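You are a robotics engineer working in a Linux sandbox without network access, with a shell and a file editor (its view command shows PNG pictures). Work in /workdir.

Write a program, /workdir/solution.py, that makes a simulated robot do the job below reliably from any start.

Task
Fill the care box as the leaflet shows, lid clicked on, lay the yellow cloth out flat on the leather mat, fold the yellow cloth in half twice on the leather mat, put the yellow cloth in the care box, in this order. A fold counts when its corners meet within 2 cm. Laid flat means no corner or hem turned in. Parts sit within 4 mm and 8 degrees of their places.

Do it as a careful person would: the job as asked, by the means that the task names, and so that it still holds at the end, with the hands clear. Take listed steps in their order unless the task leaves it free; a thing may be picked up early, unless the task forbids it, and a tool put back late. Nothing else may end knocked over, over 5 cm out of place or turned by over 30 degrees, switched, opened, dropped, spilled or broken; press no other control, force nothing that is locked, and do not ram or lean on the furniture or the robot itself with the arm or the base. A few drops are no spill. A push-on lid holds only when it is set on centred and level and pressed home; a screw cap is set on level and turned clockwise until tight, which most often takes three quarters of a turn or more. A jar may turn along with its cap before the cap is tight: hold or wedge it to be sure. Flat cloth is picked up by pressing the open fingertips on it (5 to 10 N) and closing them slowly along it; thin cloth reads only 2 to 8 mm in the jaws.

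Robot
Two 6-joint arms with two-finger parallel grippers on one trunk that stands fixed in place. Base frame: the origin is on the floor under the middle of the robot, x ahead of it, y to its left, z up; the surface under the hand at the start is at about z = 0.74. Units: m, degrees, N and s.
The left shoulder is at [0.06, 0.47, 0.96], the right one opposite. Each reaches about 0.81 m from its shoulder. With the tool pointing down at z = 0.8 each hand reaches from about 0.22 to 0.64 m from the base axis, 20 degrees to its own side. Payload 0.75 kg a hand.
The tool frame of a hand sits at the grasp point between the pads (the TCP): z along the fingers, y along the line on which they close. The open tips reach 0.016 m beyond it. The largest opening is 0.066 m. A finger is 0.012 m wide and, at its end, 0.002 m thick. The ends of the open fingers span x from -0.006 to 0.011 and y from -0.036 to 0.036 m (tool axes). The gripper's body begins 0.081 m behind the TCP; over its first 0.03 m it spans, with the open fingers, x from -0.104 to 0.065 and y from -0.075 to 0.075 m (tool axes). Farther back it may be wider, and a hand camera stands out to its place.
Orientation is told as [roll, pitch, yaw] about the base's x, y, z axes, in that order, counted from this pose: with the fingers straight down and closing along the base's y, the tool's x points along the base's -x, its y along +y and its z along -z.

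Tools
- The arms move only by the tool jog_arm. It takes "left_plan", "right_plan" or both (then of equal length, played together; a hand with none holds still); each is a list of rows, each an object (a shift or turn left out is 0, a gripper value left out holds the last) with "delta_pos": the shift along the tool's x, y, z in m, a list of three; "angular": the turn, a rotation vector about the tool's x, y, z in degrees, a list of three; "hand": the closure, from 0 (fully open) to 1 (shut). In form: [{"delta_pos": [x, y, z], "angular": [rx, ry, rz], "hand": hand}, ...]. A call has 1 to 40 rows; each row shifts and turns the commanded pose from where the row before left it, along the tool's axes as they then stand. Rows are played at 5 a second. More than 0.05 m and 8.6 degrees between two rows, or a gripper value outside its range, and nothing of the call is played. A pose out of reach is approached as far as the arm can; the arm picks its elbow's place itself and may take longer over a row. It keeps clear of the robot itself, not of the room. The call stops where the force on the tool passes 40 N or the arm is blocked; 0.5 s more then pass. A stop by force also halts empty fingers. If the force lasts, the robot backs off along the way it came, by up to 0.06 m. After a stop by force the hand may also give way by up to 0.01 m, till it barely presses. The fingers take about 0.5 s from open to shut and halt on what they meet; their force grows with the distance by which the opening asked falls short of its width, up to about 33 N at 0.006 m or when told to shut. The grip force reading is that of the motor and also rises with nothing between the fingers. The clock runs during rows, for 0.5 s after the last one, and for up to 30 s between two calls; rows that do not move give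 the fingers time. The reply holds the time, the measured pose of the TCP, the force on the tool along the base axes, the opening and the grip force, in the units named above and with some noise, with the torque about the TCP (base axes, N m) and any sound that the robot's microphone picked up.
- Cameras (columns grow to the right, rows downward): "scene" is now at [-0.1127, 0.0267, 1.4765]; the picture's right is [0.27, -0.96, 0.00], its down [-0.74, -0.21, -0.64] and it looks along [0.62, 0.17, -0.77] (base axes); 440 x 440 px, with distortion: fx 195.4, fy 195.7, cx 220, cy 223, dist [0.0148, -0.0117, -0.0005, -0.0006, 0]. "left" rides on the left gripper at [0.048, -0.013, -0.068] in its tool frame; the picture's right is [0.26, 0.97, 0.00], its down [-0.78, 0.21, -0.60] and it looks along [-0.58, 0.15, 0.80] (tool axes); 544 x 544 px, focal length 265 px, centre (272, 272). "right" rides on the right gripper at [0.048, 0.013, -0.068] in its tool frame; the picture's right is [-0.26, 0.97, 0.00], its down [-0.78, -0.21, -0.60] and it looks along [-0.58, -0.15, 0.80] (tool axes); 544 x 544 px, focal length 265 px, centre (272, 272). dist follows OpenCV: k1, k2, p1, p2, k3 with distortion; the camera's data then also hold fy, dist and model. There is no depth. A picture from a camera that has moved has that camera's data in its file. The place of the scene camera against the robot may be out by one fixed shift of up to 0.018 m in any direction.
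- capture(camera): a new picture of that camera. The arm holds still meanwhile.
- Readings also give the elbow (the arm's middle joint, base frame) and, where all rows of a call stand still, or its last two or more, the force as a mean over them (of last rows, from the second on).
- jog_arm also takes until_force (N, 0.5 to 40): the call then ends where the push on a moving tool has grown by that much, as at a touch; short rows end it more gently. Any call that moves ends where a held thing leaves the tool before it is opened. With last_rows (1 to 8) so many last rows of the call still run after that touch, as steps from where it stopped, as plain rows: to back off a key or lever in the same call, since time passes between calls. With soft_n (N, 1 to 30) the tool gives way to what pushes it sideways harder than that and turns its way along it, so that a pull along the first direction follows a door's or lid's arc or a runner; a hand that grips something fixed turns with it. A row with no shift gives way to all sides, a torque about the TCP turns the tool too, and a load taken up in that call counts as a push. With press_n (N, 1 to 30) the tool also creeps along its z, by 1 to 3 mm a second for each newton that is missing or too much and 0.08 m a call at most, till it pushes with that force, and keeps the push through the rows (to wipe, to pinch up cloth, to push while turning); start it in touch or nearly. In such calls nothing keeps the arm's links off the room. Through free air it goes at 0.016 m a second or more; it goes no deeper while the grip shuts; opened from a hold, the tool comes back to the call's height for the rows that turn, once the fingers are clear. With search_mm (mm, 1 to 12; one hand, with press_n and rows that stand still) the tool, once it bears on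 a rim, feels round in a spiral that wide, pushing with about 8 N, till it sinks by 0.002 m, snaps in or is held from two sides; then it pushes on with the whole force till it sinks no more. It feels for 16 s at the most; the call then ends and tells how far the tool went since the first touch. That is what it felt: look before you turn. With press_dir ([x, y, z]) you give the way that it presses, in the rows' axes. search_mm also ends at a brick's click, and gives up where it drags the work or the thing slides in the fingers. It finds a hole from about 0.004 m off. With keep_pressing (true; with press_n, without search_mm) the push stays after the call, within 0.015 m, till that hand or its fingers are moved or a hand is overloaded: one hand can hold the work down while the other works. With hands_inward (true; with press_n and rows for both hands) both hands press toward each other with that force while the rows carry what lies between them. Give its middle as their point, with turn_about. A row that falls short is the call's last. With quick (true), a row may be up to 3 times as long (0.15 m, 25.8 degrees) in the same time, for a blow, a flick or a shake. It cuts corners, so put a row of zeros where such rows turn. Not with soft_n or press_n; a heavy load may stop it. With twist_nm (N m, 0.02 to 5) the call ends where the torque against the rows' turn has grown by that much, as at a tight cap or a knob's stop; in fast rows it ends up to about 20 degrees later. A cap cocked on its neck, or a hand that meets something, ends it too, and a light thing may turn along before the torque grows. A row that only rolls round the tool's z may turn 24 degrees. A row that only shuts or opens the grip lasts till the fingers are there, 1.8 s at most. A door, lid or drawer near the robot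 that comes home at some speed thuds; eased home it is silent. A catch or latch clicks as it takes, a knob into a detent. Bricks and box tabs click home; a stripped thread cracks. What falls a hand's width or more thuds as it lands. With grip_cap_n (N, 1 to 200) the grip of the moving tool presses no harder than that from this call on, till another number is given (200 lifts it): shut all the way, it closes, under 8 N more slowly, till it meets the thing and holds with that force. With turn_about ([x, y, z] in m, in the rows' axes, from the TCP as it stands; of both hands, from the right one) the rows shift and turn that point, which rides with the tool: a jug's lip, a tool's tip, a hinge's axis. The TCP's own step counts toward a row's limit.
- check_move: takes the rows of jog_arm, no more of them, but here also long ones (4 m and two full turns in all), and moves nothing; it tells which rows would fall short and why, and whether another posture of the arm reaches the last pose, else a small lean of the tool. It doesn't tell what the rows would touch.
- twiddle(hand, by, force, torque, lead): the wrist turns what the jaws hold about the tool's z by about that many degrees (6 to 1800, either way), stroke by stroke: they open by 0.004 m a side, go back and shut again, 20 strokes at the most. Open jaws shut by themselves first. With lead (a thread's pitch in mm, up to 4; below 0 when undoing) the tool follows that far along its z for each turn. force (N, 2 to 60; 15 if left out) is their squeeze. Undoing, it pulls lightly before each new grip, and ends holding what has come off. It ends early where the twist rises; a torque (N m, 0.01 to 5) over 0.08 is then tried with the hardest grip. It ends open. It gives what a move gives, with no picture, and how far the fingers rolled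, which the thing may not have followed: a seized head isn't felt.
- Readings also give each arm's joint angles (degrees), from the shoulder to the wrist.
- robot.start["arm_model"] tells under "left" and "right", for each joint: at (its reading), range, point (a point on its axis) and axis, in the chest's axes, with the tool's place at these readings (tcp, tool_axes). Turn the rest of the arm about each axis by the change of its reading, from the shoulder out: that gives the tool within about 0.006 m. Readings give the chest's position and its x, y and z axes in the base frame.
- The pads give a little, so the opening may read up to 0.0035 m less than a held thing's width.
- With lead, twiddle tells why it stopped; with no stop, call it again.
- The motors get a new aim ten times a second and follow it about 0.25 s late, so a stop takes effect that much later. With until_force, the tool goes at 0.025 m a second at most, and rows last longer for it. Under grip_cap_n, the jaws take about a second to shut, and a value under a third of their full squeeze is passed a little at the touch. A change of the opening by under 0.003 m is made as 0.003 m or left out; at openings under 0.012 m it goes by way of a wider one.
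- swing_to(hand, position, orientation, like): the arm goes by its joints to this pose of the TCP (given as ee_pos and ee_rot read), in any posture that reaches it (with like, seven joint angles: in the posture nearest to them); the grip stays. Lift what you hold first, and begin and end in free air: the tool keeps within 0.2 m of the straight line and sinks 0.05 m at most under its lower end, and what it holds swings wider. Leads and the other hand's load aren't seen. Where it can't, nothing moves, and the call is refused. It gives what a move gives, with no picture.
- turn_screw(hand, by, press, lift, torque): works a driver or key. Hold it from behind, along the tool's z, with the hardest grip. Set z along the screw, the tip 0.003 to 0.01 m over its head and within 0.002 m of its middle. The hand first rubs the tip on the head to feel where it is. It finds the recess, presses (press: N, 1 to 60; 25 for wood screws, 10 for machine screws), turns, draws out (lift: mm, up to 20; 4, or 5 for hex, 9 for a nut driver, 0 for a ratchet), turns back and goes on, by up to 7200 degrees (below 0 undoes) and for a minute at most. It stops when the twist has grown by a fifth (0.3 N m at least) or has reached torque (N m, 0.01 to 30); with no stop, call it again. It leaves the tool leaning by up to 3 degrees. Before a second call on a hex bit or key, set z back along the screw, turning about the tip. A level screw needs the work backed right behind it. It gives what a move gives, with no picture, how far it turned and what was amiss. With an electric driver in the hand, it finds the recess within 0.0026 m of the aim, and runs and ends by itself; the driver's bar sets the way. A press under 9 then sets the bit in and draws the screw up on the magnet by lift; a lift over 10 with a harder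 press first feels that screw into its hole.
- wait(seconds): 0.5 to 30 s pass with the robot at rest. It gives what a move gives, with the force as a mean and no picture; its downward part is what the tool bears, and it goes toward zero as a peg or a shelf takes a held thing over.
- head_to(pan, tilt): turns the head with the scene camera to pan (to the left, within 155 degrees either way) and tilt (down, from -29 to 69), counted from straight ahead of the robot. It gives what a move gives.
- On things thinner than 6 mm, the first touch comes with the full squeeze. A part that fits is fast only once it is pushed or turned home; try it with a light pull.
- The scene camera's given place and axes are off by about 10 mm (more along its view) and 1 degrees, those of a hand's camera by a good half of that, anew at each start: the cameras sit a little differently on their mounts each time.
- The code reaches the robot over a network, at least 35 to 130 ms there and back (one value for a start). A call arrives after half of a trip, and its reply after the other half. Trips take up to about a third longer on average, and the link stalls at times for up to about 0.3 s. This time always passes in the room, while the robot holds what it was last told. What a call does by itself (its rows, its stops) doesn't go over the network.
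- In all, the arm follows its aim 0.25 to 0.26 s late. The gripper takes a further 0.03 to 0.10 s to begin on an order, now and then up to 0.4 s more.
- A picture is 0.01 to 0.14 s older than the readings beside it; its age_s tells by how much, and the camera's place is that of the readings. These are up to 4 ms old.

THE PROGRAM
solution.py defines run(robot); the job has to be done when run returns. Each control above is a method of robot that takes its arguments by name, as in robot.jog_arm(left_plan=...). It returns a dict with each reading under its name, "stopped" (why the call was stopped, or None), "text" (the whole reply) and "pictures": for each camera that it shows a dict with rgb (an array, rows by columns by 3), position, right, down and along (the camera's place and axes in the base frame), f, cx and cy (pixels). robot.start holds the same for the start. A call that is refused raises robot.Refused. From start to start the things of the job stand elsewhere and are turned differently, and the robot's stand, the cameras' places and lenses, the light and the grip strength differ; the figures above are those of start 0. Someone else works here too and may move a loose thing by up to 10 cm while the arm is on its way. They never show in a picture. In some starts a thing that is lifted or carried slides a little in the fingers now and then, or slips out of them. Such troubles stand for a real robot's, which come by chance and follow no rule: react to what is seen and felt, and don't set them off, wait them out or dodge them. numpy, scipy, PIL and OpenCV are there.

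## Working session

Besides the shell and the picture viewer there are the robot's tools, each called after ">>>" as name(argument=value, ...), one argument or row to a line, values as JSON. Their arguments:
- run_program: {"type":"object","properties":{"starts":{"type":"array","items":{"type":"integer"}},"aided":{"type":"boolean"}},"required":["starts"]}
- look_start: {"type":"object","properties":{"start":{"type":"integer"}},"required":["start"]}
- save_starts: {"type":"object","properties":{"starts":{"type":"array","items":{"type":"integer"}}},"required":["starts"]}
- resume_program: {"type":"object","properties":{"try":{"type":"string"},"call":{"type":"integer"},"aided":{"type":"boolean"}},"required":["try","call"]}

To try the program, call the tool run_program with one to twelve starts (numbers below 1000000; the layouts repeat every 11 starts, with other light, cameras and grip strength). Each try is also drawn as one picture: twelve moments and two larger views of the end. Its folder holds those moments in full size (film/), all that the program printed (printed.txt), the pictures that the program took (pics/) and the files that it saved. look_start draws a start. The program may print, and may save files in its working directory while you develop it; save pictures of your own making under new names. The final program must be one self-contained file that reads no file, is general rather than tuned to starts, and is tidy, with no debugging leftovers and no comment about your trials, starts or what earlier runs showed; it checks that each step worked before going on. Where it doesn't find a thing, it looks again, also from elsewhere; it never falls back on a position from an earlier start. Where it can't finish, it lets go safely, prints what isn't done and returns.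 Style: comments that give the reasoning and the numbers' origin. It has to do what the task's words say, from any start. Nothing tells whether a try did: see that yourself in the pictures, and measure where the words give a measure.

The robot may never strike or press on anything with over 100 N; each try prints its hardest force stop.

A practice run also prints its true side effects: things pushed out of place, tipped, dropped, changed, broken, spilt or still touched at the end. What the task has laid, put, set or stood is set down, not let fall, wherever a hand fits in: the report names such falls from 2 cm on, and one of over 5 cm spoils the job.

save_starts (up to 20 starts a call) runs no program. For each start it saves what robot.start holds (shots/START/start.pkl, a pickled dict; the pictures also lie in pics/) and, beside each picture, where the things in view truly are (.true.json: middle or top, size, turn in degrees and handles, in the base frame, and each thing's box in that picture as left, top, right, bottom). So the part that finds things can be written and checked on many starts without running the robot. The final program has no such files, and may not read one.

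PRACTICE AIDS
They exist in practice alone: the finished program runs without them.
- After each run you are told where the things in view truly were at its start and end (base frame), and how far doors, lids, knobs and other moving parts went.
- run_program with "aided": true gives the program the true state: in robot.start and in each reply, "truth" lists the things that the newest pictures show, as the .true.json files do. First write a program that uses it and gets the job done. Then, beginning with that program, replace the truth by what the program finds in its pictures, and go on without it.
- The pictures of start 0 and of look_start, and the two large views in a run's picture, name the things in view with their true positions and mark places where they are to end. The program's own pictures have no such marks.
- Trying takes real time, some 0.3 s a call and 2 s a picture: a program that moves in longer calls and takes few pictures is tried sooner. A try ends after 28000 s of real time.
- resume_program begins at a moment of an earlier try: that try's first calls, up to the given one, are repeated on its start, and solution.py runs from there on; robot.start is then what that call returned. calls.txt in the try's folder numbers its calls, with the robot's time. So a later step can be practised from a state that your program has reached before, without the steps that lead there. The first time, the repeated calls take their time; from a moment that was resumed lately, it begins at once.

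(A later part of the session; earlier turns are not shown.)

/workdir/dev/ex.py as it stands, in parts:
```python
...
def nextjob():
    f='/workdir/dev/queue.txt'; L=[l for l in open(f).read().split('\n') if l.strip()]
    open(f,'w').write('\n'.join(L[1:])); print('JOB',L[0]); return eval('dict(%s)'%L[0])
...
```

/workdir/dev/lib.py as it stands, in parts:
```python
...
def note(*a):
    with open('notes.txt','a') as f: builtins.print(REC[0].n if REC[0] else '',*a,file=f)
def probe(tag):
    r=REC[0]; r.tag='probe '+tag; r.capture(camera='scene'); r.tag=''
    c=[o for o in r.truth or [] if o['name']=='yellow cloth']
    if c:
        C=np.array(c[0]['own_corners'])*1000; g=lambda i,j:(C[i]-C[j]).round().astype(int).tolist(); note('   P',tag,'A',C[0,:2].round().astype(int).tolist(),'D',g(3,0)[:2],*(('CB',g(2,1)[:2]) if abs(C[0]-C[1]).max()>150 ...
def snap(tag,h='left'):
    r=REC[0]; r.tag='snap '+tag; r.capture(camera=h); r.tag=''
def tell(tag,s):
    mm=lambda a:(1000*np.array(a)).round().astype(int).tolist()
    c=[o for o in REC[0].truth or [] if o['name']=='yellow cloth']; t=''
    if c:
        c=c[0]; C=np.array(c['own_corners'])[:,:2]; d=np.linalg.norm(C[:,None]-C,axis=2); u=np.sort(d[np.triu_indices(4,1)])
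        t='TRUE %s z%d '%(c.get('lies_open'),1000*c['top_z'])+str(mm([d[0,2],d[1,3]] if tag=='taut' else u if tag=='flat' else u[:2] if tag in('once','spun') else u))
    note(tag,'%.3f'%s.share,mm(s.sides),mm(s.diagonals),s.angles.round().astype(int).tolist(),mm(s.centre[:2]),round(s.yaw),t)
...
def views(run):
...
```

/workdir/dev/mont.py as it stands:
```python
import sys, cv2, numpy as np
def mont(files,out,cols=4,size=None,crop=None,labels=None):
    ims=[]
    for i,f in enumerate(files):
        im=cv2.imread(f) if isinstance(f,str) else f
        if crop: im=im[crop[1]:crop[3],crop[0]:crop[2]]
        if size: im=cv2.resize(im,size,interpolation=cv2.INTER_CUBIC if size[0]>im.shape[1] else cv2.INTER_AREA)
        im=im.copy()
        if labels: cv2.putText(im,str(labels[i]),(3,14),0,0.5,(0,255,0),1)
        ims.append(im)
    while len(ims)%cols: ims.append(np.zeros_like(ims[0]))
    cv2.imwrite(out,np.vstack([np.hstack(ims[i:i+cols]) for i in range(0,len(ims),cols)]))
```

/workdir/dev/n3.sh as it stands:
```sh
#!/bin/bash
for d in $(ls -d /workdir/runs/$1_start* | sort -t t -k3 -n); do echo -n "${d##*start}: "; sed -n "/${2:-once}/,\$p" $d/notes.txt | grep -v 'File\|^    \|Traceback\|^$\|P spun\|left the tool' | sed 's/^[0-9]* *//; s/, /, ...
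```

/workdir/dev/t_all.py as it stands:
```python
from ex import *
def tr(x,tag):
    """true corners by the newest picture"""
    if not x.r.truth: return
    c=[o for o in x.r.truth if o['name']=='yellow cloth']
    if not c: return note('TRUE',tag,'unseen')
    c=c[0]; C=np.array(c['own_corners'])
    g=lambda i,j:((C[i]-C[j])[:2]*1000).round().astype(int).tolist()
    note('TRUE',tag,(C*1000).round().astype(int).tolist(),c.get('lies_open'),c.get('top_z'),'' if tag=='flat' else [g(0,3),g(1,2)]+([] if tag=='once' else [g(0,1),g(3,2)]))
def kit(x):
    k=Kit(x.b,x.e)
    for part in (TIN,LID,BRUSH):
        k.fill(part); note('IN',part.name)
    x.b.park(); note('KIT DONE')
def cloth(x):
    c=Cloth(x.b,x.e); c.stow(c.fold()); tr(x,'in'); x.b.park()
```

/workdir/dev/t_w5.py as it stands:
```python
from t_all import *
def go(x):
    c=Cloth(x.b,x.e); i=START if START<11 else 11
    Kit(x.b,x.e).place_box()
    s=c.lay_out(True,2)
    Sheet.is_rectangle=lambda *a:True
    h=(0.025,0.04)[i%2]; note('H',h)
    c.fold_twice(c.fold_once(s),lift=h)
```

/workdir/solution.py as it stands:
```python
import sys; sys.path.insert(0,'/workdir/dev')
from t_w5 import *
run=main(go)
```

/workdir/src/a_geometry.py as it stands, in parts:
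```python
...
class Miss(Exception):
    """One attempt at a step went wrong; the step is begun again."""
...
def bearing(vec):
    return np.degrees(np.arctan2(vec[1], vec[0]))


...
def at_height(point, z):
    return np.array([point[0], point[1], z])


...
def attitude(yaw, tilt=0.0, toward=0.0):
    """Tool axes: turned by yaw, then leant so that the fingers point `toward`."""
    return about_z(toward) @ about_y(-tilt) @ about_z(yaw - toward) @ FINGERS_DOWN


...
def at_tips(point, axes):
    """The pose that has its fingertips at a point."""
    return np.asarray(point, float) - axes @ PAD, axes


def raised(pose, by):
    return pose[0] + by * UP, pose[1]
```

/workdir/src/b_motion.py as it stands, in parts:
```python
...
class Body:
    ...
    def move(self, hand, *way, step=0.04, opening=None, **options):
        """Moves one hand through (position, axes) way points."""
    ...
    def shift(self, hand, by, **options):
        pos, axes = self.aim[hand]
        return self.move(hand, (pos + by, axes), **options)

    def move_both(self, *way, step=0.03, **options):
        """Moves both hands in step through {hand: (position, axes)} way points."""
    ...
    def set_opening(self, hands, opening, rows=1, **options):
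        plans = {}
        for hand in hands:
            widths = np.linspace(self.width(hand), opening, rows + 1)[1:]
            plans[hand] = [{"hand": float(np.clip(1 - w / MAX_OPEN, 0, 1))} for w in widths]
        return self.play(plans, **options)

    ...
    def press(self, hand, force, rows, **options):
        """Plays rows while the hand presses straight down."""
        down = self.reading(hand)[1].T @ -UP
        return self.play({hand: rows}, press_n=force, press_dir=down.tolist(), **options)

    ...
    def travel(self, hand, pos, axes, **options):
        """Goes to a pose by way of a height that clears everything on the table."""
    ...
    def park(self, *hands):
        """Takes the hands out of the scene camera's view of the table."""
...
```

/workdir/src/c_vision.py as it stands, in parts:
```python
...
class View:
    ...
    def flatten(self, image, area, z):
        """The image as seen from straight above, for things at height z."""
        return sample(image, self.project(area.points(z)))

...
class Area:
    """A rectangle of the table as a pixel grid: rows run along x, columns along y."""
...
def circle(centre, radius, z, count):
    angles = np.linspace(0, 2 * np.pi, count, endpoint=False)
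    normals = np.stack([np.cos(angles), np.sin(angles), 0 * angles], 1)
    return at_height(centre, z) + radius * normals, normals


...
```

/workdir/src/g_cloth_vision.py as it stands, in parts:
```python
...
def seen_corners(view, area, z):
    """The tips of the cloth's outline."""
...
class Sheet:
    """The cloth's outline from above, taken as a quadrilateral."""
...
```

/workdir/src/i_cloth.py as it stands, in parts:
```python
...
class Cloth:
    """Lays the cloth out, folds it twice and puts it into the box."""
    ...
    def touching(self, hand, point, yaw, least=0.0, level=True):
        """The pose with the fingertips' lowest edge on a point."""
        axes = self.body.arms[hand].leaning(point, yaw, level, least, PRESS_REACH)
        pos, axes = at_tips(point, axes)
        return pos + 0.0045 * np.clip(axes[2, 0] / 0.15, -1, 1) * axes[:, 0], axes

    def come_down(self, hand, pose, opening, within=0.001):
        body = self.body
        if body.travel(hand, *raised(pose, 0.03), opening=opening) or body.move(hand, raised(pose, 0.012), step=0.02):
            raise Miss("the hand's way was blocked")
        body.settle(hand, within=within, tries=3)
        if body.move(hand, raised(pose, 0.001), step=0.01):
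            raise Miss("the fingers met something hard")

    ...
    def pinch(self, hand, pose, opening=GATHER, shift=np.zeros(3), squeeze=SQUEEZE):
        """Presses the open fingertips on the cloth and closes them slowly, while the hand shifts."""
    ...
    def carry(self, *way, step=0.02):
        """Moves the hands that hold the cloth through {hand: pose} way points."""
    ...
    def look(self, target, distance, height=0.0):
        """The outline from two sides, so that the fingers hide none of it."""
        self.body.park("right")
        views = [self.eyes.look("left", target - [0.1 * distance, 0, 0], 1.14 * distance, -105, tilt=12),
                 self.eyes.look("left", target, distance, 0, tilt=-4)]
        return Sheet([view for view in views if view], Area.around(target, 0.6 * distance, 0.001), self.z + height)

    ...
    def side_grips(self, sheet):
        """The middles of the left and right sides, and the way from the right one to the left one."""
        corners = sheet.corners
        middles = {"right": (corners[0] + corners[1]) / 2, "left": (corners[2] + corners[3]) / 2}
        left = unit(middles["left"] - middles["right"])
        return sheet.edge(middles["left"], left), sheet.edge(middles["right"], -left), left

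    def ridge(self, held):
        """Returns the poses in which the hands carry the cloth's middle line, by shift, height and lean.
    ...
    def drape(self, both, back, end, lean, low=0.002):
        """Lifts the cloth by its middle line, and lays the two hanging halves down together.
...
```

View /workdir/dev/m.png

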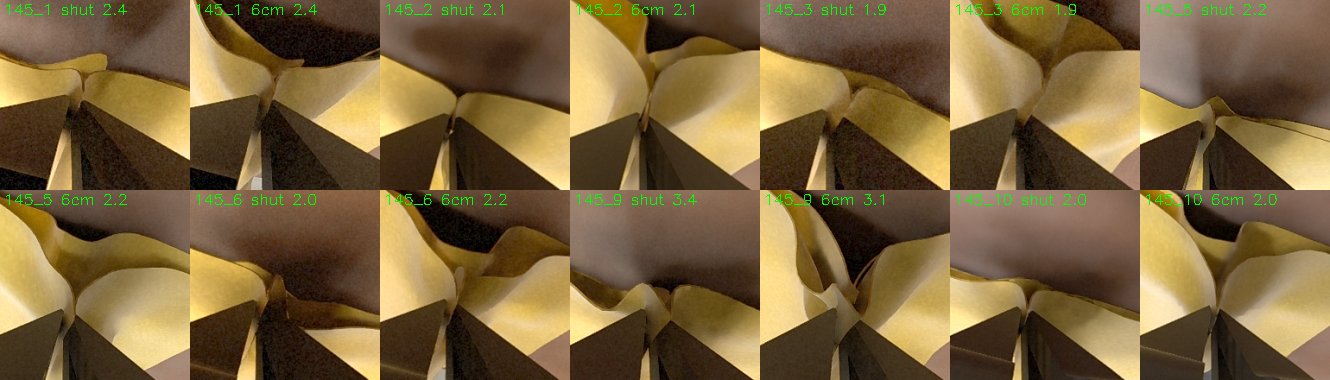

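```bash
cd /workdir; grep -h "P spun" runs/145_start{1,6,9,10,4}/notes.txt | cut -c1-80; cat > dev/t_w7.py <<'EOF'
from t_all import *
def go(x):
    c=Cloth(x.b,x.e); b=x.b; J=nextjob(); note(J); Sheet.is_rectangle=lambda *a:True
    place=at_height([c.middle[0],c.middle[1]-0.06],c.z)
    s=c.look(place,0.36,0.001); tell('spun',s); probe('spun')
    hems,crease,left=c.side_grips(s); h=J.get('h',0.04)
    b.move('left',(at_height(hems+0.06*left,0.95),attitude(bearing(-left))))
    if J.get('plough'):
        if not c.plough(hems,-left,0.003,J['plough']): raise Miss('hems')
        snap('shut'); held={'left':b.pose('left')}
        if not c.pinch('right',c.touching('right',crease+0.012*left,bearing(left),38)): raise Miss('crease')
        held['right']=b.pose('right')
    else:
        if not c.pinch('right',c.touching('right',crease+0.012*left,bearing(left),35)): raise Miss('crease')
        r0=b.aim['right']; held={'right':b.pose('right')}
        b.move('right',*[(r0[0]+t*h*UP+(0.135-np.sqrt(0.135**2-(t*h)**2))*J.get('push',1.0)*left,r0[1]) for t in (0.5,1)],step=0.012)
        pose=c.touching('left',hems-J.get('ins',0.014)*left,bearing(-left),J.get('lean',28))
        b.travel('left',*raised(pose,0.03),opening=GATHER); snap('pre'); probe('pre')
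        if not c.pinch('left',pose,J.get('op',GATHER)): raise Miss('hems')
        snap('shut'); held['left']=b.pose('left')
    both=c.ridge(held)
    c.carry(both(0,0.07,1),step=0.012); snap('6cm')
    c.drape(both,0.09,0.1,8)
    s=c.look(place-[0.02,0,0],0.28,0.004); tell('twice',s); probe('end')
EOF
sed -i 's/t_w5/t_w7/' solution.py
cat > dev/queue.txt <<'EOF'
h=0.085,ins=0.02
plough=0.04
h=0.085,ins=0.02
plough=0.04
EOF
```

```text
150    P spun A [290, 203] D [-5, -5] CB [1, 3] 755
153    P spun A [276, 189] D [1, -2] CB [4, 0] 755
153    P spun A [277, 185] D [-2, -4] CB [2, -3] 758
151    P spun A [275, 180] D [-3, -4] CB [-2, 0] 754
166    P spun A [282, 178] D [-8, -5] CB [-3, 0] 754
```

>>> resume_program(
  try="137_start5",
  call=154,
  aided=true,
)

```text
start 5: the program ran to its end; ended at 337 s after 45 calls; force stops 0; side effects: none; picture: runs/146_start5/film.png
truly, at the start (base frame, m): care box middle [0.471, 0.415, 0.753], turned -11.0 degrees; polish tin middle [0.521, -0.056, 0.759], turned 172.0 degrees; polish brush middle [0.608, -0.087, 0.757], turned 102.0 degrees; polish tin lid middle [0.522, -0.142, 0.745], turned 95.0 degrees; yellow cloth middle [0.389, -0.132, 0.758], its own corners [[0.358, -0.022, 0.741], [0.364, -0.124, 0.741], [0.49, -0.228, 0.741], [0.319, -0.151, 0.741]], 24% lying open; leather mat top [0.455, 0.195, 0.742], turned -90.0 degrees; care box top [0.464, 0.378, 0.747], turned -11.0 degrees; drip pan middle [0.315, -0.26, 0.745], turned -90.0 degrees; drip pan middle [0.41, -0.26, 0.745], turned -90.0 degrees; drip pan middle [0.315, -0.355, 0.745], turned -90.0 degrees; drip pan middle [0.5, -0.307, 0.745], turned -90.0 degrees; drip pan middle [0.41, -0.355, 0.745], turned -90.0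 degrees; short candle arm middle [0.585, -0.32, 0.767], turned -90.0 degrees
truly, at the end (base frame, m): care box middle [0.45, 0.501, 0.751], turned -91.0 degrees; polish tin middle [0.521, -0.056, 0.759], turned 172.0 degrees; polish brush middle [0.608, -0.087, 0.757], turned 102.0 degrees; polish tin lid middle [0.522, -0.142, 0.745], turned 95.0 degrees; yellow cloth middle [0.393, 0.139, 0.747], its own corners [[0.418, 0.219, 0.743], [0.444, 0.219, 0.744], [0.446, 0.222, 0.743], [0.423, 0.182, 0.743]], 25% lying open; leather mat top [0.455, 0.195, 0.742], turned -90.0 degrees; care box top [0.413, 0.502, 0.745], turned -91.0 degrees; drip pan middle [0.315, -0.355, 0.745], turned -90.0 degrees; drip pan middle [0.41, -0.355, 0.745], turned -90.0 degrees; long candle arm middle [0.31, -0.595, 0.769], turned -90.0 degrees; drip pan middle [0.315, -0.26, 0.745], turned -90.0 degrees; drip pan middle [0.41, -0.26, 0.745], turned -90.0 degrees; drip pan middle [0.5, -0.307, 0.745], turned -90.0 degrees; candlestick foot middle [0.49, -0.595, 0.819], turned -90.0 degrees; short candle arm middle [0.585, -0.32, 0.767], turned -90.0 degrees; care kit leaflet middle [0.821, 0.158, 0.873], turned -92.0 degrees
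JOB h=0.085,ins=0.02
```

>>> resume_program(
  try="137_start9",
  call=153,
  aided=true,
)

```text
start 9: the program ran to its end; ended at 333 s after 40 calls; force stops 0; side effects: none; picture: runs/147_start9/film.png
truly, at the start (base frame, m): care box middle [0.414, 0.419, 0.753], turned 177.0 degrees; polish tin middle [0.59, -0.036, 0.759], turned -91.0 degrees; polish brush middle [0.645, -0.203, 0.757], turned -90.0 degrees; polish tin lid middle [0.522, -0.143, 0.745], turned 49.0 degrees; yellow cloth middle [0.389, -0.132, 0.758], its own corners [[0.358, -0.022, 0.741], [0.364, -0.124, 0.741], [0.49, -0.229, 0.741], [0.319, -0.151, 0.741]], 24% lying open; leather mat top [0.455, 0.195, 0.742], turned -90.0 degrees; care box top [0.416, 0.456, 0.746], turned 177.0 degrees; long candle arm middle [0.31, -0.595, 0.769], turned -90.0 degrees; candlestick foot middle [0.49, -0.595, 0.819], turned -90.0 degrees; care kit leaflet middle [0.771, 0.144, 0.873], turned -89.0 degrees; drip pan middle [0.41, -0.355, 0.745], turned -90.0 degrees; drip pan middle [0.315, -0.355, 0.745], turned -90.0 degrees
truly, at the end (base frame, m): care box middle [0.444, 0.502, 0.751], turned -90.0 degrees; polish tin middle [0.59, -0.036, 0.759], turned -91.0 degrees; polish brush middle [0.645, -0.203, 0.757], turned -90.0 degrees; polish tin lid middle [0.522, -0.143, 0.745], turned 49.0 degrees; yellow cloth middle [0.413, 0.098, 0.751], its own corners [[0.425, 0.184, 0.743], [0.452, 0.207, 0.743], [0.523, 0.12, 0.743], [0.429, 0.091, 0.742]], 31% lying open; leather mat top [0.455, 0.195, 0.742], turned -90.0 degrees; care box top [0.407, 0.502, 0.745], turned -90.0 degrees; drip pan middle [0.315, -0.355, 0.745], turned -90.0 degrees; drip pan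 middle [0.41, -0.355, 0.745], turned -90.0 degrees; long candle arm middle [0.31, -0.595, 0.769], turned -90.0 degrees; drip pan middle [0.315, -0.26, 0.745], turned -90.0 degrees; drip pan middle [0.41, -0.26, 0.745], turned -90.0 degrees; drip pan middle [0.5, -0.307, 0.745], turned -90.0 degrees; care kit leaflet middle [0.771, 0.144, 0.873], turned -89.0 degrees; candlestick foot middle [0.49, -0.595, 0.819], turned -90.0 degrees; short candle arm middle [0.585, -0.32, 0.767], turned -90.0 degrees
JOB plough=0.04
```

```bash
cd /workdir; for r in 146 147; do dev/n3.sh $r spun; done; python3 dev/k5.py 146,147 Wpre,shut,W6cm,end 4 300
```

```text
5: spun z755 [3,6]|r 42|w25|pre D [-3,-5] CB [-2,4] 826|l 28|w29|up D [-2,-4] B [31,-18,4] C [22,1,-5] 938|q [[99,12,-136],[73,27,-110]] [756,753]|twice z766 [4,26,28,37,43,46]|end D [5,-37] B [26,0,1] C [28,3,0] 766|
9: spun z755 [2,5]|l 4|w2|r 38|w24|up D [-6,-70] B [32,40,35] C [94,-29,-32] 922|q [[-9,33,67],[58,23,-99]] [750,755]|twice z777 [35,93,98,112,117,118]|end D [4,-93] B [27,23,0] C [98,-64,0] 777|
```

View /workdir/dev/m.png

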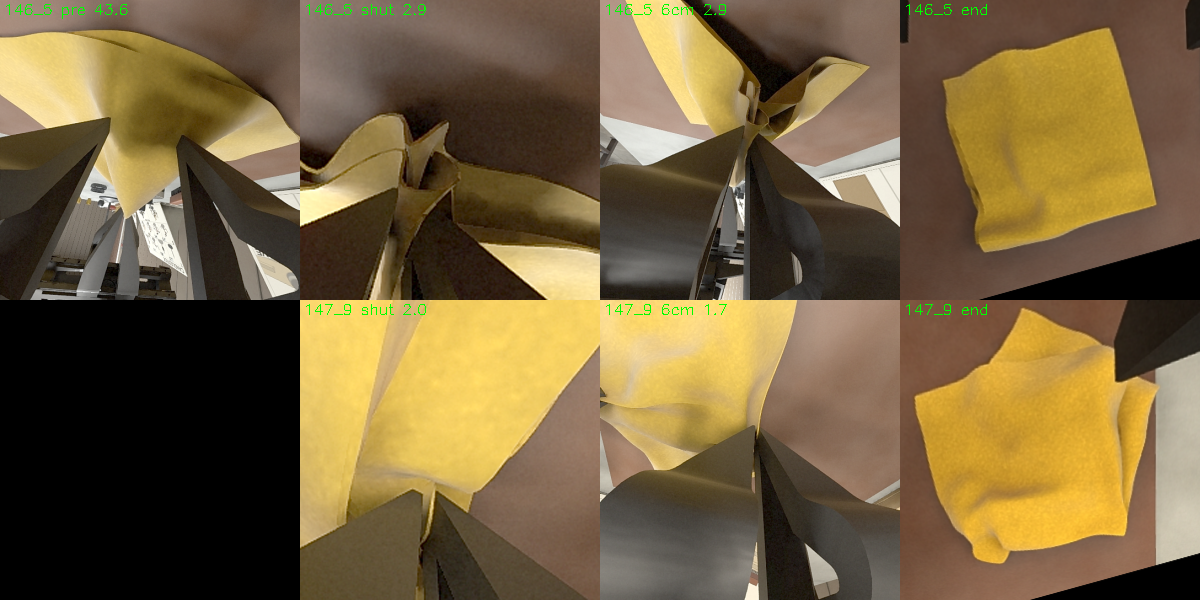

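```bash
cd /workdir; cat > dev/t_w8.py <<'EOF'
from t_all import *
def go(x):
    c=Cloth(x.b,x.e); b=x.b; J=nextjob(); note(J); Sheet.is_rectangle=lambda *a:True
    place=at_height([c.middle[0],c.middle[1]-0.06],c.z)
    s=c.look(place,0.36,0.001); tell('spun',s); probe('spun')
    hems,crease,left=c.side_grips(s)
    c.pinch('left',c.touching('left',hems-J.get('a',0.03)*left,bearing(-left),22)); snap('A')
    p,A=b.aim['left']; pull=J.get('pull',0.014)
    b.move('left',(p+0.012*UP,A),(p+0.012*UP-pull*left,A),(p+0.008*UP-pull*left,A),step=0.008); snap('pulled')
    b.set_opening(['left'],0.025,2); b.shift('left',0.03*UP,step=0.012); b.set_opening(['left'],GATHER,grip_cap_n=200); probe('ledge')
    if not c.pinch('left',c.touching('left',hems-J.get('ins',0.006)*left,bearing(-left),J.get('lean',22))): raise Miss('hems')
    snap('shut')
    if not c.pinch('right',c.touching('right',crease+0.012*left,bearing(left),35)): raise Miss('crease')
    both=c.ridge({h:b.pose(h) for h in HANDS})
    c.carry(both(0,0.06,1),step=0.012); snap('6cm')
    c.drape(both,0.09,0.1,8)
    s=c.look(place-[0.02,0,0],0.28,0.004); tell('twice',s); probe('end')
EOF
sed -i 's/t_w7/t_w8/' solution.py
cat > dev/queue.txt <<'EOF'
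a=0.03
a=0.03
EOF
```

```text
(no output)
```

>>> resume_program(
  try="145_start10",
  call=151,
  aided=true,
)

```text
start 10: the program ran to its end; ended at 326 s after 54 calls; force stops 0; side effects: none; picture: runs/148_start10/film.png
truly, at the start (base frame, m): care box middle [0.491, 0.42, 0.753], turned -123.0 degrees; polish tin middle [0.479, -0.052, 0.759], turned 141.0 degrees; polish brush middle [0.599, -0.077, 0.757], turned -94.0 degrees; polish tin lid middle [0.688, -0.198, 0.745], turned -65.0 degrees; yellow cloth middle [0.389, -0.132, 0.758], its own corners [[0.358, -0.022, 0.741], [0.364, -0.124, 0.741], [0.49, -0.229, 0.741], [0.319, -0.151, 0.741]], 24% lying open; leather mat top [0.455, 0.195, 0.742], turned -90.0 degrees; care box top [0.46, 0.441, 0.746], turned -123.0 degrees; drip pan middle [0.315, -0.26, 0.745], turned -90.0 degrees; drip pan middle [0.41, -0.26, 0.745], turned -90.0 degrees; drip pan middle [0.5, -0.307, 0.745], turned -90.0 degrees; drip pan middle [0.315, -0.355, 0.745], turned -90.0 degrees; drip pan middle [0.41, -0.355, 0.745], turned -90.0 degrees; short candle arm middle [0.585, -0.32, 0.767], turned -90.0 degrees
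truly, at the end (base frame, m): care box middle [0.448, 0.503, 0.751], turned -91.0 degrees; polish tin middle [0.479, -0.052, 0.759], turned 141.0 degrees; polish brush middle [0.599, -0.077, 0.757], turned -94.0 degrees; polish tin lid middle [0.688, -0.198, 0.745], turned -65.0 degrees; yellow cloth middle [0.4, 0.106, 0.751], its own corners [[0.44, 0.19, 0.743], [0.436, 0.207, 0.743], [0.462, 0.078, 0.742], [0.414, 0.096, 0.742]], 28% lying open; leather mat top [0.455, 0.195, 0.742], turned -90.0 degrees; care box top [0.411, 0.504, 0.745], turned -91.0 degrees; drip pan middle [0.315, -0.355, 0.745], turned -90.0 degrees; drip pan middle [0.41, -0.355, 0.745], turned -90.0 degrees; long candle arm middle [0.31, -0.595, 0.769], turned -90.0 degrees; drip pan middle [0.315, -0.26, 0.745], turned -90.0 degrees; drip pan middle [0.41, -0.26, 0.745], turned -90.0 degrees; drip pan middle [0.5, -0.307, 0.745], turned -90.0 degrees; candlestick foot middle [0.49, -0.595, 0.819], turned -90.0 degrees; short candle arm middle [0.585, -0.32, 0.767], turned -90.0 degrees; care kit leaflet middle [0.8, 0.261, 0.873], turned -88.0 degrees
JOB a=0.03
```

>>> resume_program(
  try="145_start6",
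  call=153,
  aided=true,
)

```text
start 6: the program ran to its end; ended at 336 s after 54 calls; force stops 0; side effects: none; picture: runs/149_start6/film.png
truly, at the start (base frame, m): care box middle [0.489, 0.421, 0.753], turned -162.0 degrees; polish tin middle [0.576, -0.02, 0.759], turned -97.0 degrees; polish brush middle [0.676, 0.196, 0.757], turned -101.0 degrees; polish tin lid middle [0.616, -0.114, 0.745], turned -123.0 degrees; yellow cloth middle [0.389, -0.132, 0.758], its own corners [[0.358, -0.022, 0.741], [0.364, -0.124, 0.741], [0.49, -0.229, 0.741], [0.319, -0.151, 0.741]], 24% lying open; leather mat top [0.455, 0.195, 0.742], turned -90.0 degrees; care box top [0.478, 0.456, 0.746], turned -162.0 degrees; long candle arm middle [0.31, -0.595, 0.769], turned -90.0 degrees; candlestick foot middle [0.49, -0.595, 0.819], turned -90.0 degrees; drip pan middle [0.41, -0.355, 0.745], turned -90.0 degrees; drip pan middle [0.315, -0.355, 0.745], turned -90.0 degrees; candlestick leaflet middle [0.779, -0.595, 0.873], turned -90.0 degrees; drip pan middle [0.5, -0.307, 0.745], turned -90.0 degrees
truly, at the end (base frame, m): care box middle [0.45, 0.503, 0.751], turned -90.0 degrees; polish tin middle [0.576, -0.02, 0.759], turned -97.0 degrees; polish brush middle [0.676, 0.196, 0.757], turned -101.0 degrees; polish tin lid middle [0.616, -0.114, 0.745], turned -123.0 degrees; yellow cloth middle [0.389, 0.119, 0.748], its own corners [[0.429, 0.202, 0.743], [0.445, 0.202, 0.744], [0.445, 0.206, 0.743], [0.449, 0.181, 0.743]], 25% lying open; leather mat top [0.455, 0.195, 0.742], turned -90.0 degrees; care box top [0.413, 0.503, 0.745], turned -90.0 degrees; drip pan middle [0.315, -0.355, 0.745], turned -90.0 degrees; drip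 pan middle [0.41, -0.355, 0.745], turned -90.0 degrees; long candle arm middle [0.31, -0.595, 0.769], turned -90.0 degrees; drip pan middle [0.315, -0.26, 0.745], turned -90.0 degrees; drip pan middle [0.41, -0.26, 0.745], turned -90.0 degrees; drip pan middle [0.5, -0.307, 0.745], turned -90.0 degrees; candlestick foot middle [0.49, -0.595, 0.819], turned -90.0 degrees; short candle arm middle [0.585, -0.32, 0.767], turned -90.0 degrees; care kit leaflet middle [0.813, 0.153, 0.873], turned -90.0 degrees
JOB a=0.03
```

```bash
cd /workdir; for r in 148 149; do dev/n3.sh $r spun; done; python3 dev/k5.py 148,149 A,pulled,shut,6cm,end 5 260
```

```text
10: spun z754 [2,5]|l 22|w21|ledge D [-7,-5] CB [7,1] 762|l 22|w8|r 35|w25|up D [-16,-38] B [17,-4,8] C [22,-87,-39] 929|q [[47,10,-86],[49,24,-87]] [751,755]|twice z771 [17,51,98,113,114,132]|end D [-26,-94] B [-4,17,0] C [22,-112,-1] 771|
6: spun z755 [2,4]|l 22|w28|ledge D [6,-3] CB [6,2] 765|l 22|w18|r 35|w2|up D [-3,-12] B [13,-7,2] C [14,-3,-4] 937|q [[54,12,-94],[44,22,-79]] [751,754]|twice z776 [4,16,16,21,25,29]|end D [20,-21] B [16,0,1] C [16,4,0] 776|
```

View /workdir/dev/m.png

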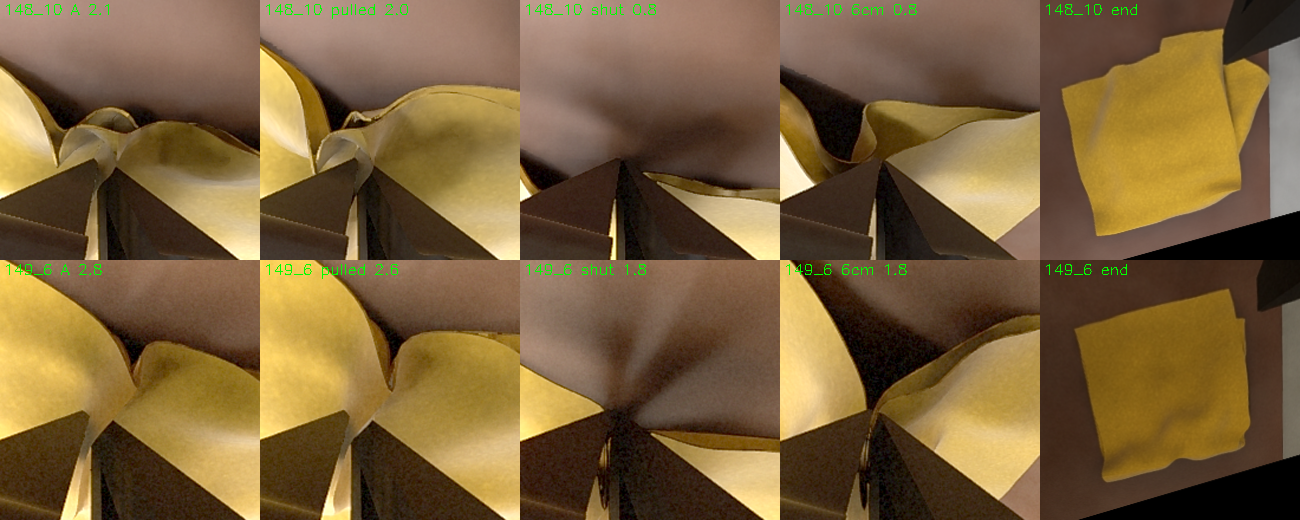

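```bash
cd /workdir; cat > dev/t_w9.py <<'EOF'
from t_all import *
def prebuckle(c,pose,wide,to,force=7):
    b=c.body; c.come_down('left',pose,wide); b.press('left',force,[{}]*5)
    b.press('left',force,[{'hand':float(1-w/MAX_OPEN)} for w in np.linspace(wide,to,4)[1:]]+[{}]); snap('pre')
    b.shift('left',0.025*UP,step=0.012)
def drape2(c,both,back=0.09,end=0.1,lean=8,low=0.002,top=0.165):
    b=c.body; c.carry(both(0,top,5),step=0.015); probe('up'); snap('up')
    c.carry(both(-back,0.16,lean),both(-back,0.15,lean),step=0.012)
    for k,t in enumerate((0.4,0.7,1.0)):
        c.carry(both(-back+t*(back+end-0.015),0.15-t*(0.147-low),lean),step=0.012); snap('d%d'%k); probe('d%d'%k)
    c.carry(both(end,low,lean),step=0.012)
    b.set_opening(HANDS,0.02,3); snap('open'); probe('open')
    b.move_both({h:(p-0.03*A[:,2],A) for h,(p,A) in b.aim.items()},{h:(p+[0,-0.07*b.arms[h].sign,0.07],A) for h,(p,A) in b.aim.items()},step=0.012)
    b.set_opening(HANDS,MAX_OPEN,grip_cap_n=200)
def side(x,c,s):
    x.b.park('right'); t=s.centre+0.07*s.left
    x.r.tag='snap side'; x.e.look('left',t,0.17,bearing(-s.left),tilt=0,floor=0.03) if 0 else None
    A=attitude(bearing(-s.left),30,bearing(-s.left)); x.b.travel('left',*at_tips(t+0.0*s.left+0.045*UP,A)); snap('side')
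def go(x):
    c=Cloth(x.b,x.e); b=x.b; J=nextjob(); note(J); Sheet.is_rectangle=lambda *a:True
    place=at_height([c.middle[0],c.middle[1]-0.06],c.z)
    s=c.look(place,0.36,0.001); tell('spun',s); probe('spun')
    hems,crease,left=c.side_grips(s)
    pose=c.touching('left',hems-J.get('ins',0.014)*left,bearing(-left),22)
    prebuckle(c,pose,J.get('wide',0.062),J.get('to',0.05))
    if not c.pinch('left',pose,J.get('op',0.038)): raise Miss('hems')
    snap('shut')
    if not c.pinch('right',c.touching('right',crease+0.012*left,bearing(left),35)): raise Miss('crease')
    both=c.ridge({h:b.pose(h) for h in HANDS})
    c.carry(both(0,0.06,1),step=0.012); snap('6cm')
    drape2(c,both)
    s=c.look(place-[0.02,0,0],0.28,0.004); tell('twice',s); probe('end'); side(x,c,s)
EOF
sed -i 's/t_w8/t_w9/' solution.py
cat > dev/queue.txt <<'EOF'
op=0.038
op=0.038
EOF
```

```text
(no output)
```

>>> resume_program(
  try="145_start10",
  call=151,
  aided=true,
)

```text
start 10: the program ran to its end; ended at 322 s after 65 calls; force stops 0; side effects: none; picture: runs/150_start10/film.png
truly, at the start (base frame, m): care box middle [0.491, 0.42, 0.753], turned -123.0 degrees; polish tin middle [0.479, -0.052, 0.759], turned 141.0 degrees; polish brush middle [0.599, -0.077, 0.757], turned -94.0 degrees; polish tin lid middle [0.688, -0.198, 0.745], turned -65.0 degrees; yellow cloth middle [0.389, -0.132, 0.758], its own corners [[0.358, -0.022, 0.741], [0.364, -0.124, 0.741], [0.49, -0.229, 0.741], [0.319, -0.151, 0.741]], 24% lying open; leather mat top [0.455, 0.195, 0.742], turned -90.0 degrees; care box top [0.46, 0.441, 0.746], turned -123.0 degrees; drip pan middle [0.315, -0.26, 0.745], turned -90.0 degrees; drip pan middle [0.41, -0.26, 0.745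], turned -90.0 degrees; drip pan middle [0.5, -0.307, 0.745], turned -90.0 degrees; drip pan middle [0.315, -0.355, 0.745], turned -90.0 degrees; drip pan middle [0.41, -0.355, 0.745], turned -90.0 degrees; short candle arm middle [0.585, -0.32, 0.767], turned -90.0 degrees
truly, at the end (base frame, m): care box middle [0.448, 0.503, 0.751], turned -91.0 degrees; polish tin middle [0.479, -0.052, 0.759], turned 141.0 degrees; polish brush middle [0.599, -0.077, 0.757], turned -94.0 degrees; polish tin lid middle [0.688, -0.198, 0.745], turned -65.0 degrees; yellow cloth middle [0.402, 0.114, 0.751], its own corners [[0.445, 0.197, 0.743], [0.459, 0.194, 0.743], [0.493, 0.108, 0.743], [0.418, 0.125, 0.743]], 27% lying open; leather mat top [0.455, 0.195, 0.742], turned -90.0 degrees; care box top [0.411, 0.504, 0.745], turned -91.0 degrees; drip pan middle [0.315, -0.355, 0.745], turned -90.0 degrees; drip pan middle [0.41, -0.355, 0.745], turned -90.0 degrees; long candle arm middle [0.31, -0.595, 0.769], turned -90.0 degrees; drip pan middle [0.315, -0.26, 0.745], turned -90.0 degrees; drip pan middle [0.41, -0.26, 0.745], turned -90.0 degrees; care kit leaflet middle [0.8, 0.261, 0.873], turned -88.0 degrees; drip pan middle [0.5, -0.307, 0.745], turned -90.0 degrees; candlestick foot middle [0.49, -0.595, 0.819], turned -90.0 degrees; short candle arm middle [0.585, -0.32, 0.767], turned -90.0 degrees
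JOB op=0.038
```

>>> resume_program(
  try="145_start6",
  call=153,
  aided=true,
)

```text
start 6: the program ran to its end; ended at 328 s after 64 calls; force stops 0; side effects: none; picture: runs/151_start6/film.png
truly, at the start (base frame, m): care box middle [0.489, 0.421, 0.753], turned -162.0 degrees; polish tin middle [0.576, -0.02, 0.759], turned -97.0 degrees; polish brush middle [0.676, 0.196, 0.757], turned -101.0 degrees; polish tin lid middle [0.616, -0.114, 0.745], turned -123.0 degrees; yellow cloth middle [0.389, -0.132, 0.758], its own corners [[0.358, -0.022, 0.741], [0.364, -0.124, 0.741], [0.49, -0.229, 0.741], [0.319, -0.151, 0.741]], 24% lying open; leather mat top [0.455, 0.195, 0.742], turned -90.0 degrees; care box top [0.478, 0.456, 0.746], turned -162.0 degrees; long candle arm middle [0.31, -0.595, 0.769], turned -90.0 degrees; candlestick foot middle [0.49, -0.595, 0.819], turned -90.0 degrees; drip pan middle [0.41, -0.355, 0.745], turned -90.0 degrees; drip pan middle [0.315, -0.355, 0.745], turned -90.0 degrees; candlestick leaflet middle [0.779, -0.595, 0.873], turned -90.0 degrees; drip pan middle [0.5, -0.307, 0.745], turned -90.0 degrees
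truly, at the end (base frame, m): care box middle [0.45, 0.503, 0.751], turned -90.0 degrees; polish tin middle [0.576, -0.02, 0.759], turned -97.0 degrees; polish brush middle [0.676, 0.196, 0.757], turned -101.0 degrees; polish tin lid middle [0.616, -0.114, 0.745], turned -123.0 degrees; yellow cloth middle [0.4, 0.116, 0.752], its own corners [[0.442, 0.209, 0.743], [0.458, 0.193, 0.743], [0.464, 0.14, 0.743], [0.447, 0.11, 0.743]], 27% lying open; leather mat top [0.455, 0.195, 0.742], turned -90.0 degrees; care box top [0.413, 0.503, 0.745], turned -90.0 degrees; drip pan middle [0.315, -0.355, 0.745], turned -90.0 degrees; drip pan middle [0.41, -0.355, 0.745], turned -90.0 degrees; long candle arm middle [0.31, -0.595, 0.769], turned -90.0 degrees; drip pan middle [0.315, -0.26, 0.745], turned -90.0 degrees; drip pan middle [0.41, -0.26, 0.745], turned -90.0 degrees; drip pan middle [0.5, -0.307, 0.745], turned -90.0 degrees; candlestick foot middle [0.49, -0.595, 0.819], turned -90.0 degrees; care kit leaflet middle [0.813, 0.153, 0.873], turned -90.0 degrees; short candle arm middle [0.585, -0.32, 0.767], turned -90.0 degrees
JOB op=0.038
```

```bash
cd /workdir; for r in 150 151; do dev/n3.sh $r spun; done; python3 dev/k5.py 150,151 pre,shut,6cm,Wup,Wd0,Wd1,Wd2,Wopen,Wside,end 5 260
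```

```text
10: spun z754 [2,5]|l 22|w21|r 35|w25|up D [-17,-47] B [27,-3,5] C [29,-62,-35] 924|P d0 A [457,203] D [-27,-74] B [51,0,0] C [34,-116,0] 854|P d1 A [457,203] D [-27,-73] B [48,3,0] C [34,-116,0] 813|P d2 A [455,199] D [-28,-71] B [18,-8,0] C [39,-101,0] 770|open D [-27,-72] B [14,-3,0] C [48,-89,0] 770|twice z770 [14,77,77,80,92,101]|end D [-27,-72] B [14,-3,0] C [48,-89,0] 770|
6: spun z755 [2,4]|l 22|w2|r 35|w28|up D [-12,-62] B [11,-11,-10] C [0,-48,-48] 924|P d0 A [479,212] D [-16,-84] B [45,-15,0] C [-8,-75,0] 854|P d1 A [479,211] D [-17,-83] B [31,-16,0] C [-8,-74,0] 812|P d2 A [454,211] D [1,-89] B [20,-18,0] C [10,-74,0] 778|open D [5,-99] B [16,-16,0] C [22,-69,0] 778|twice z778 [23,34,53,72,84,99]|end D [5,-99] B [16,-16,0] C [22,-69,0] 778|
```

View /workdir/dev/m.png

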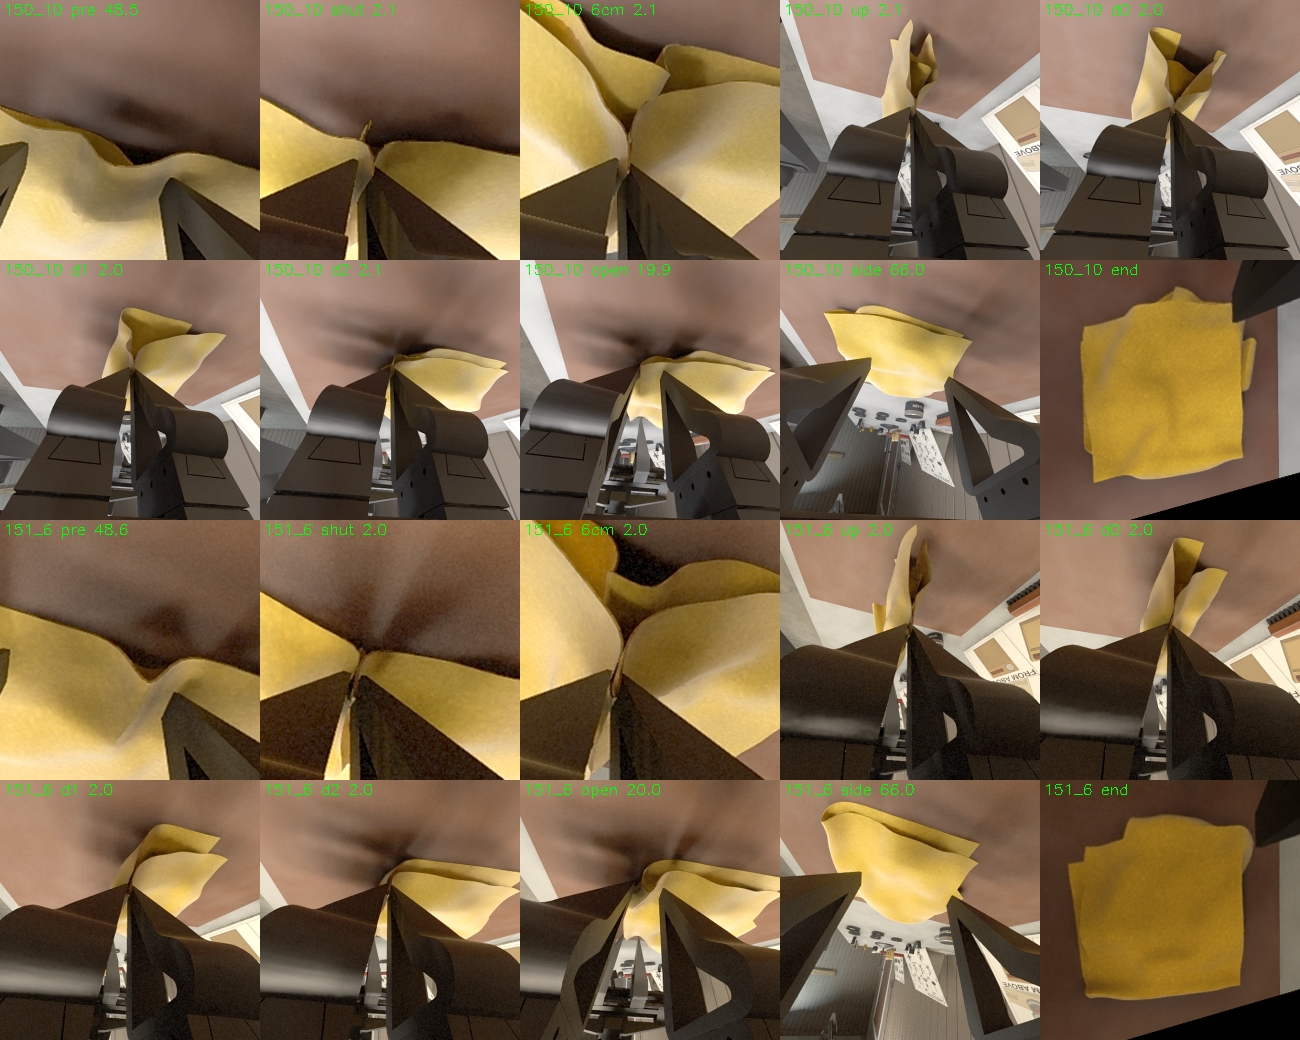

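```bash
cd /workdir; for s in 15 2 3 5; do echo == $s; sed -n '1,/flat/p' runs/145_start$s/notes.txt | grep -v "File\|^    \|left the tool" | cut -c1-150 | head -22; done; grep -B3 -A3 "width 0.0$" runs/145_start8/notes.txt | cut -c1-120
```

```text
== 15
40    tips [[499.0, -227.0], [330.0, -151.0]]
40 rough [ 0.406 -0.159  0.749] 0.21
44    take left [332.0, -152.0] True [23, -78]
51    pinch left [ 2.1 -5.3  2.1] 34
52    width 0.0023
62 a corner of the cloth was lost from sight; trying again
79    tips [[407.0, -216.0], [466.0, -179.0]]
79 rough [ 0.387 -0.106  0.749] 0.19
82    take right [466.0, -179.0] True [127, -146]
89    pinch right [ 1.2  1.6 -0.4] 0
90    width 0.0
95    take right [471.0, -191.0] True [125, -149]
101    pinch right [ 1.3  0.7 -0.8] 0
102    width 0.0025
117    take left [358.0, 65.0] False [-42, -122]
124    pinch left [-0.5 -1.6  3.8] 0
125    width 0.0021
128    line 0.2
134    take left [380.0, 132.0] True [159, 69]
141    pinch left [ 0.4 -2.2  0.8] 0
142    width 0.0021
145    line 0.152
== 2
39    tips [[496.0, -230.0], [327.0, -153.0]]
39 rough [ 0.401 -0.16   0.747] 0.21
43    take left [326.0, -151.0] True [21, -79]
50    pinch left [ 1.2 -3.6  1.9] 33
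52    width 0.0074
56    take right [474.0, -235.0] True [118, -159]
63    pinch right [ 2.5  1.7 -2.5] 0
64    width 0.0022
64    yaws {'right': np.float64(-90.00000000000003), 'left': np.float64(-90.00000000000001)}
91 flat 0.973 [287, 288, 292, 287] [416, 399] [101, 110, 95, 107] [437, 193] -5 TRUE 0.98 z748 [286, 287, 291, 292, 401, 416]
== 3
12 STOP 12 in row 3 (left hand): the force on the tool passed its limit at 48 N (the readings
74    tips [[491.0, -224.0], [322.0, -148.0]]
74 rough [ 0.392 -0.156  0.747] 0.21
78    take left [320.0, -148.0] True [22, -79]
85    pinch left [ 1.9 -3.9  5.2] 31
86    width 0.0023
90    take right [475.0, -229.0] True [127, -148]
95    pinch right [1.  1.3 0.1] 0
96    width 0.0023
96    yaws {'right': np.float64(-90.0), 'left': np.float64(-90.0)}
122 flat 0.966 [283, 290, 291, 287] [415, 399] [101, 102, 101, 104] [424, 186] -2 TRUE 0.97 z749 [282, 288, 293, 293, 400, 417]
== 5
40    tips [[498.0, -223.0], [327.0, -148.0]]
40 rough [ 0.401 -0.155  0.747] 0.21
44    take left [326.0, -147.0] True [23, -79]
51    pinch left [ 0.8 -2.1  2.8] 32
52    width 0.0018
56    take right [469.0, -223.0] True [121, -157]
61    pinch right [ 1.2  0.1 -2.3] 0
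63    width 0.0018
63    yaws {'right': np.float64(-90.0), 'left': np.float64(-90.0)}
91 flat 0.968 [284, 289, 290, 287] [415, 398] [96, 109, 99, 108] [432, 183] -2 TRUE 0.97 z750 [286, 288, 291, 293, 401, 418]
105 taut 0.927 [283, 285, 282, 281] [390, 409] [105, 107, 102, 107] [436, 208] 3 TRUE 0.94 z749 [393, 414]
105 H 0.025
112    pinch left [ 4.1 -1.2  0.5] 0
113    width 0.0
113 Traceback (most recent call last):
  File "/workdir/dev/ex.py", line 66, in run
    try: go(x)
```

```bash
cd /workdir; cat > dev/f3.py <<'EOF'
import sys; sys.path.insert(0,'/workdir/dev')
from lib import *
ims=[];lab=[]
for a in sys.argv[1].split(','):
    n,lo,hi=a.split(':'); d,V=views(n)
    for i,p in enumerate(d['pics']):
        if int(lo)<=p['n']<=int(hi) and p['cam']!='scene':
            v=V(i); A=Area((0.26,-0.33),(0.56,-0.03),0.0009); im=np.clip(v.flatten(v.rgb,A,0.743),0,255).astype(np.uint8)[...,::-1].copy()
            for c in seen_corners(v,A,0.743):
                q=((c.tip[:2]-A.low)/A.cell).astype(int); cv2.circle(im,(int(q[1]),int(q[0])),4,(0,255,0) if c.square else (0,0,255),-1)
            t=[o for o in p['truth'] or [] if o['name']=='yellow cloth']
            for c in (t[0]['own_corners'] if t else []):
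                q=((np.array(c[:2])-A.low)/A.cell).astype(int); cv2.circle(im,(int(q[1]),int(q[0])),6,(255,0,0),1)
            ims.append(im[::-1,::-1].copy()); lab.append('%s %d %s'%(n.replace('start',''),p['n'],p['cam']))
mont(ims,'/workdir/dev/m.png',cols=4,size=(330,330),labels=lab)
EOF
python3 dev/f3.py 145_start15:41:62,145_start2:40:57,145_start3:75:91
```

```text
(no output)
```

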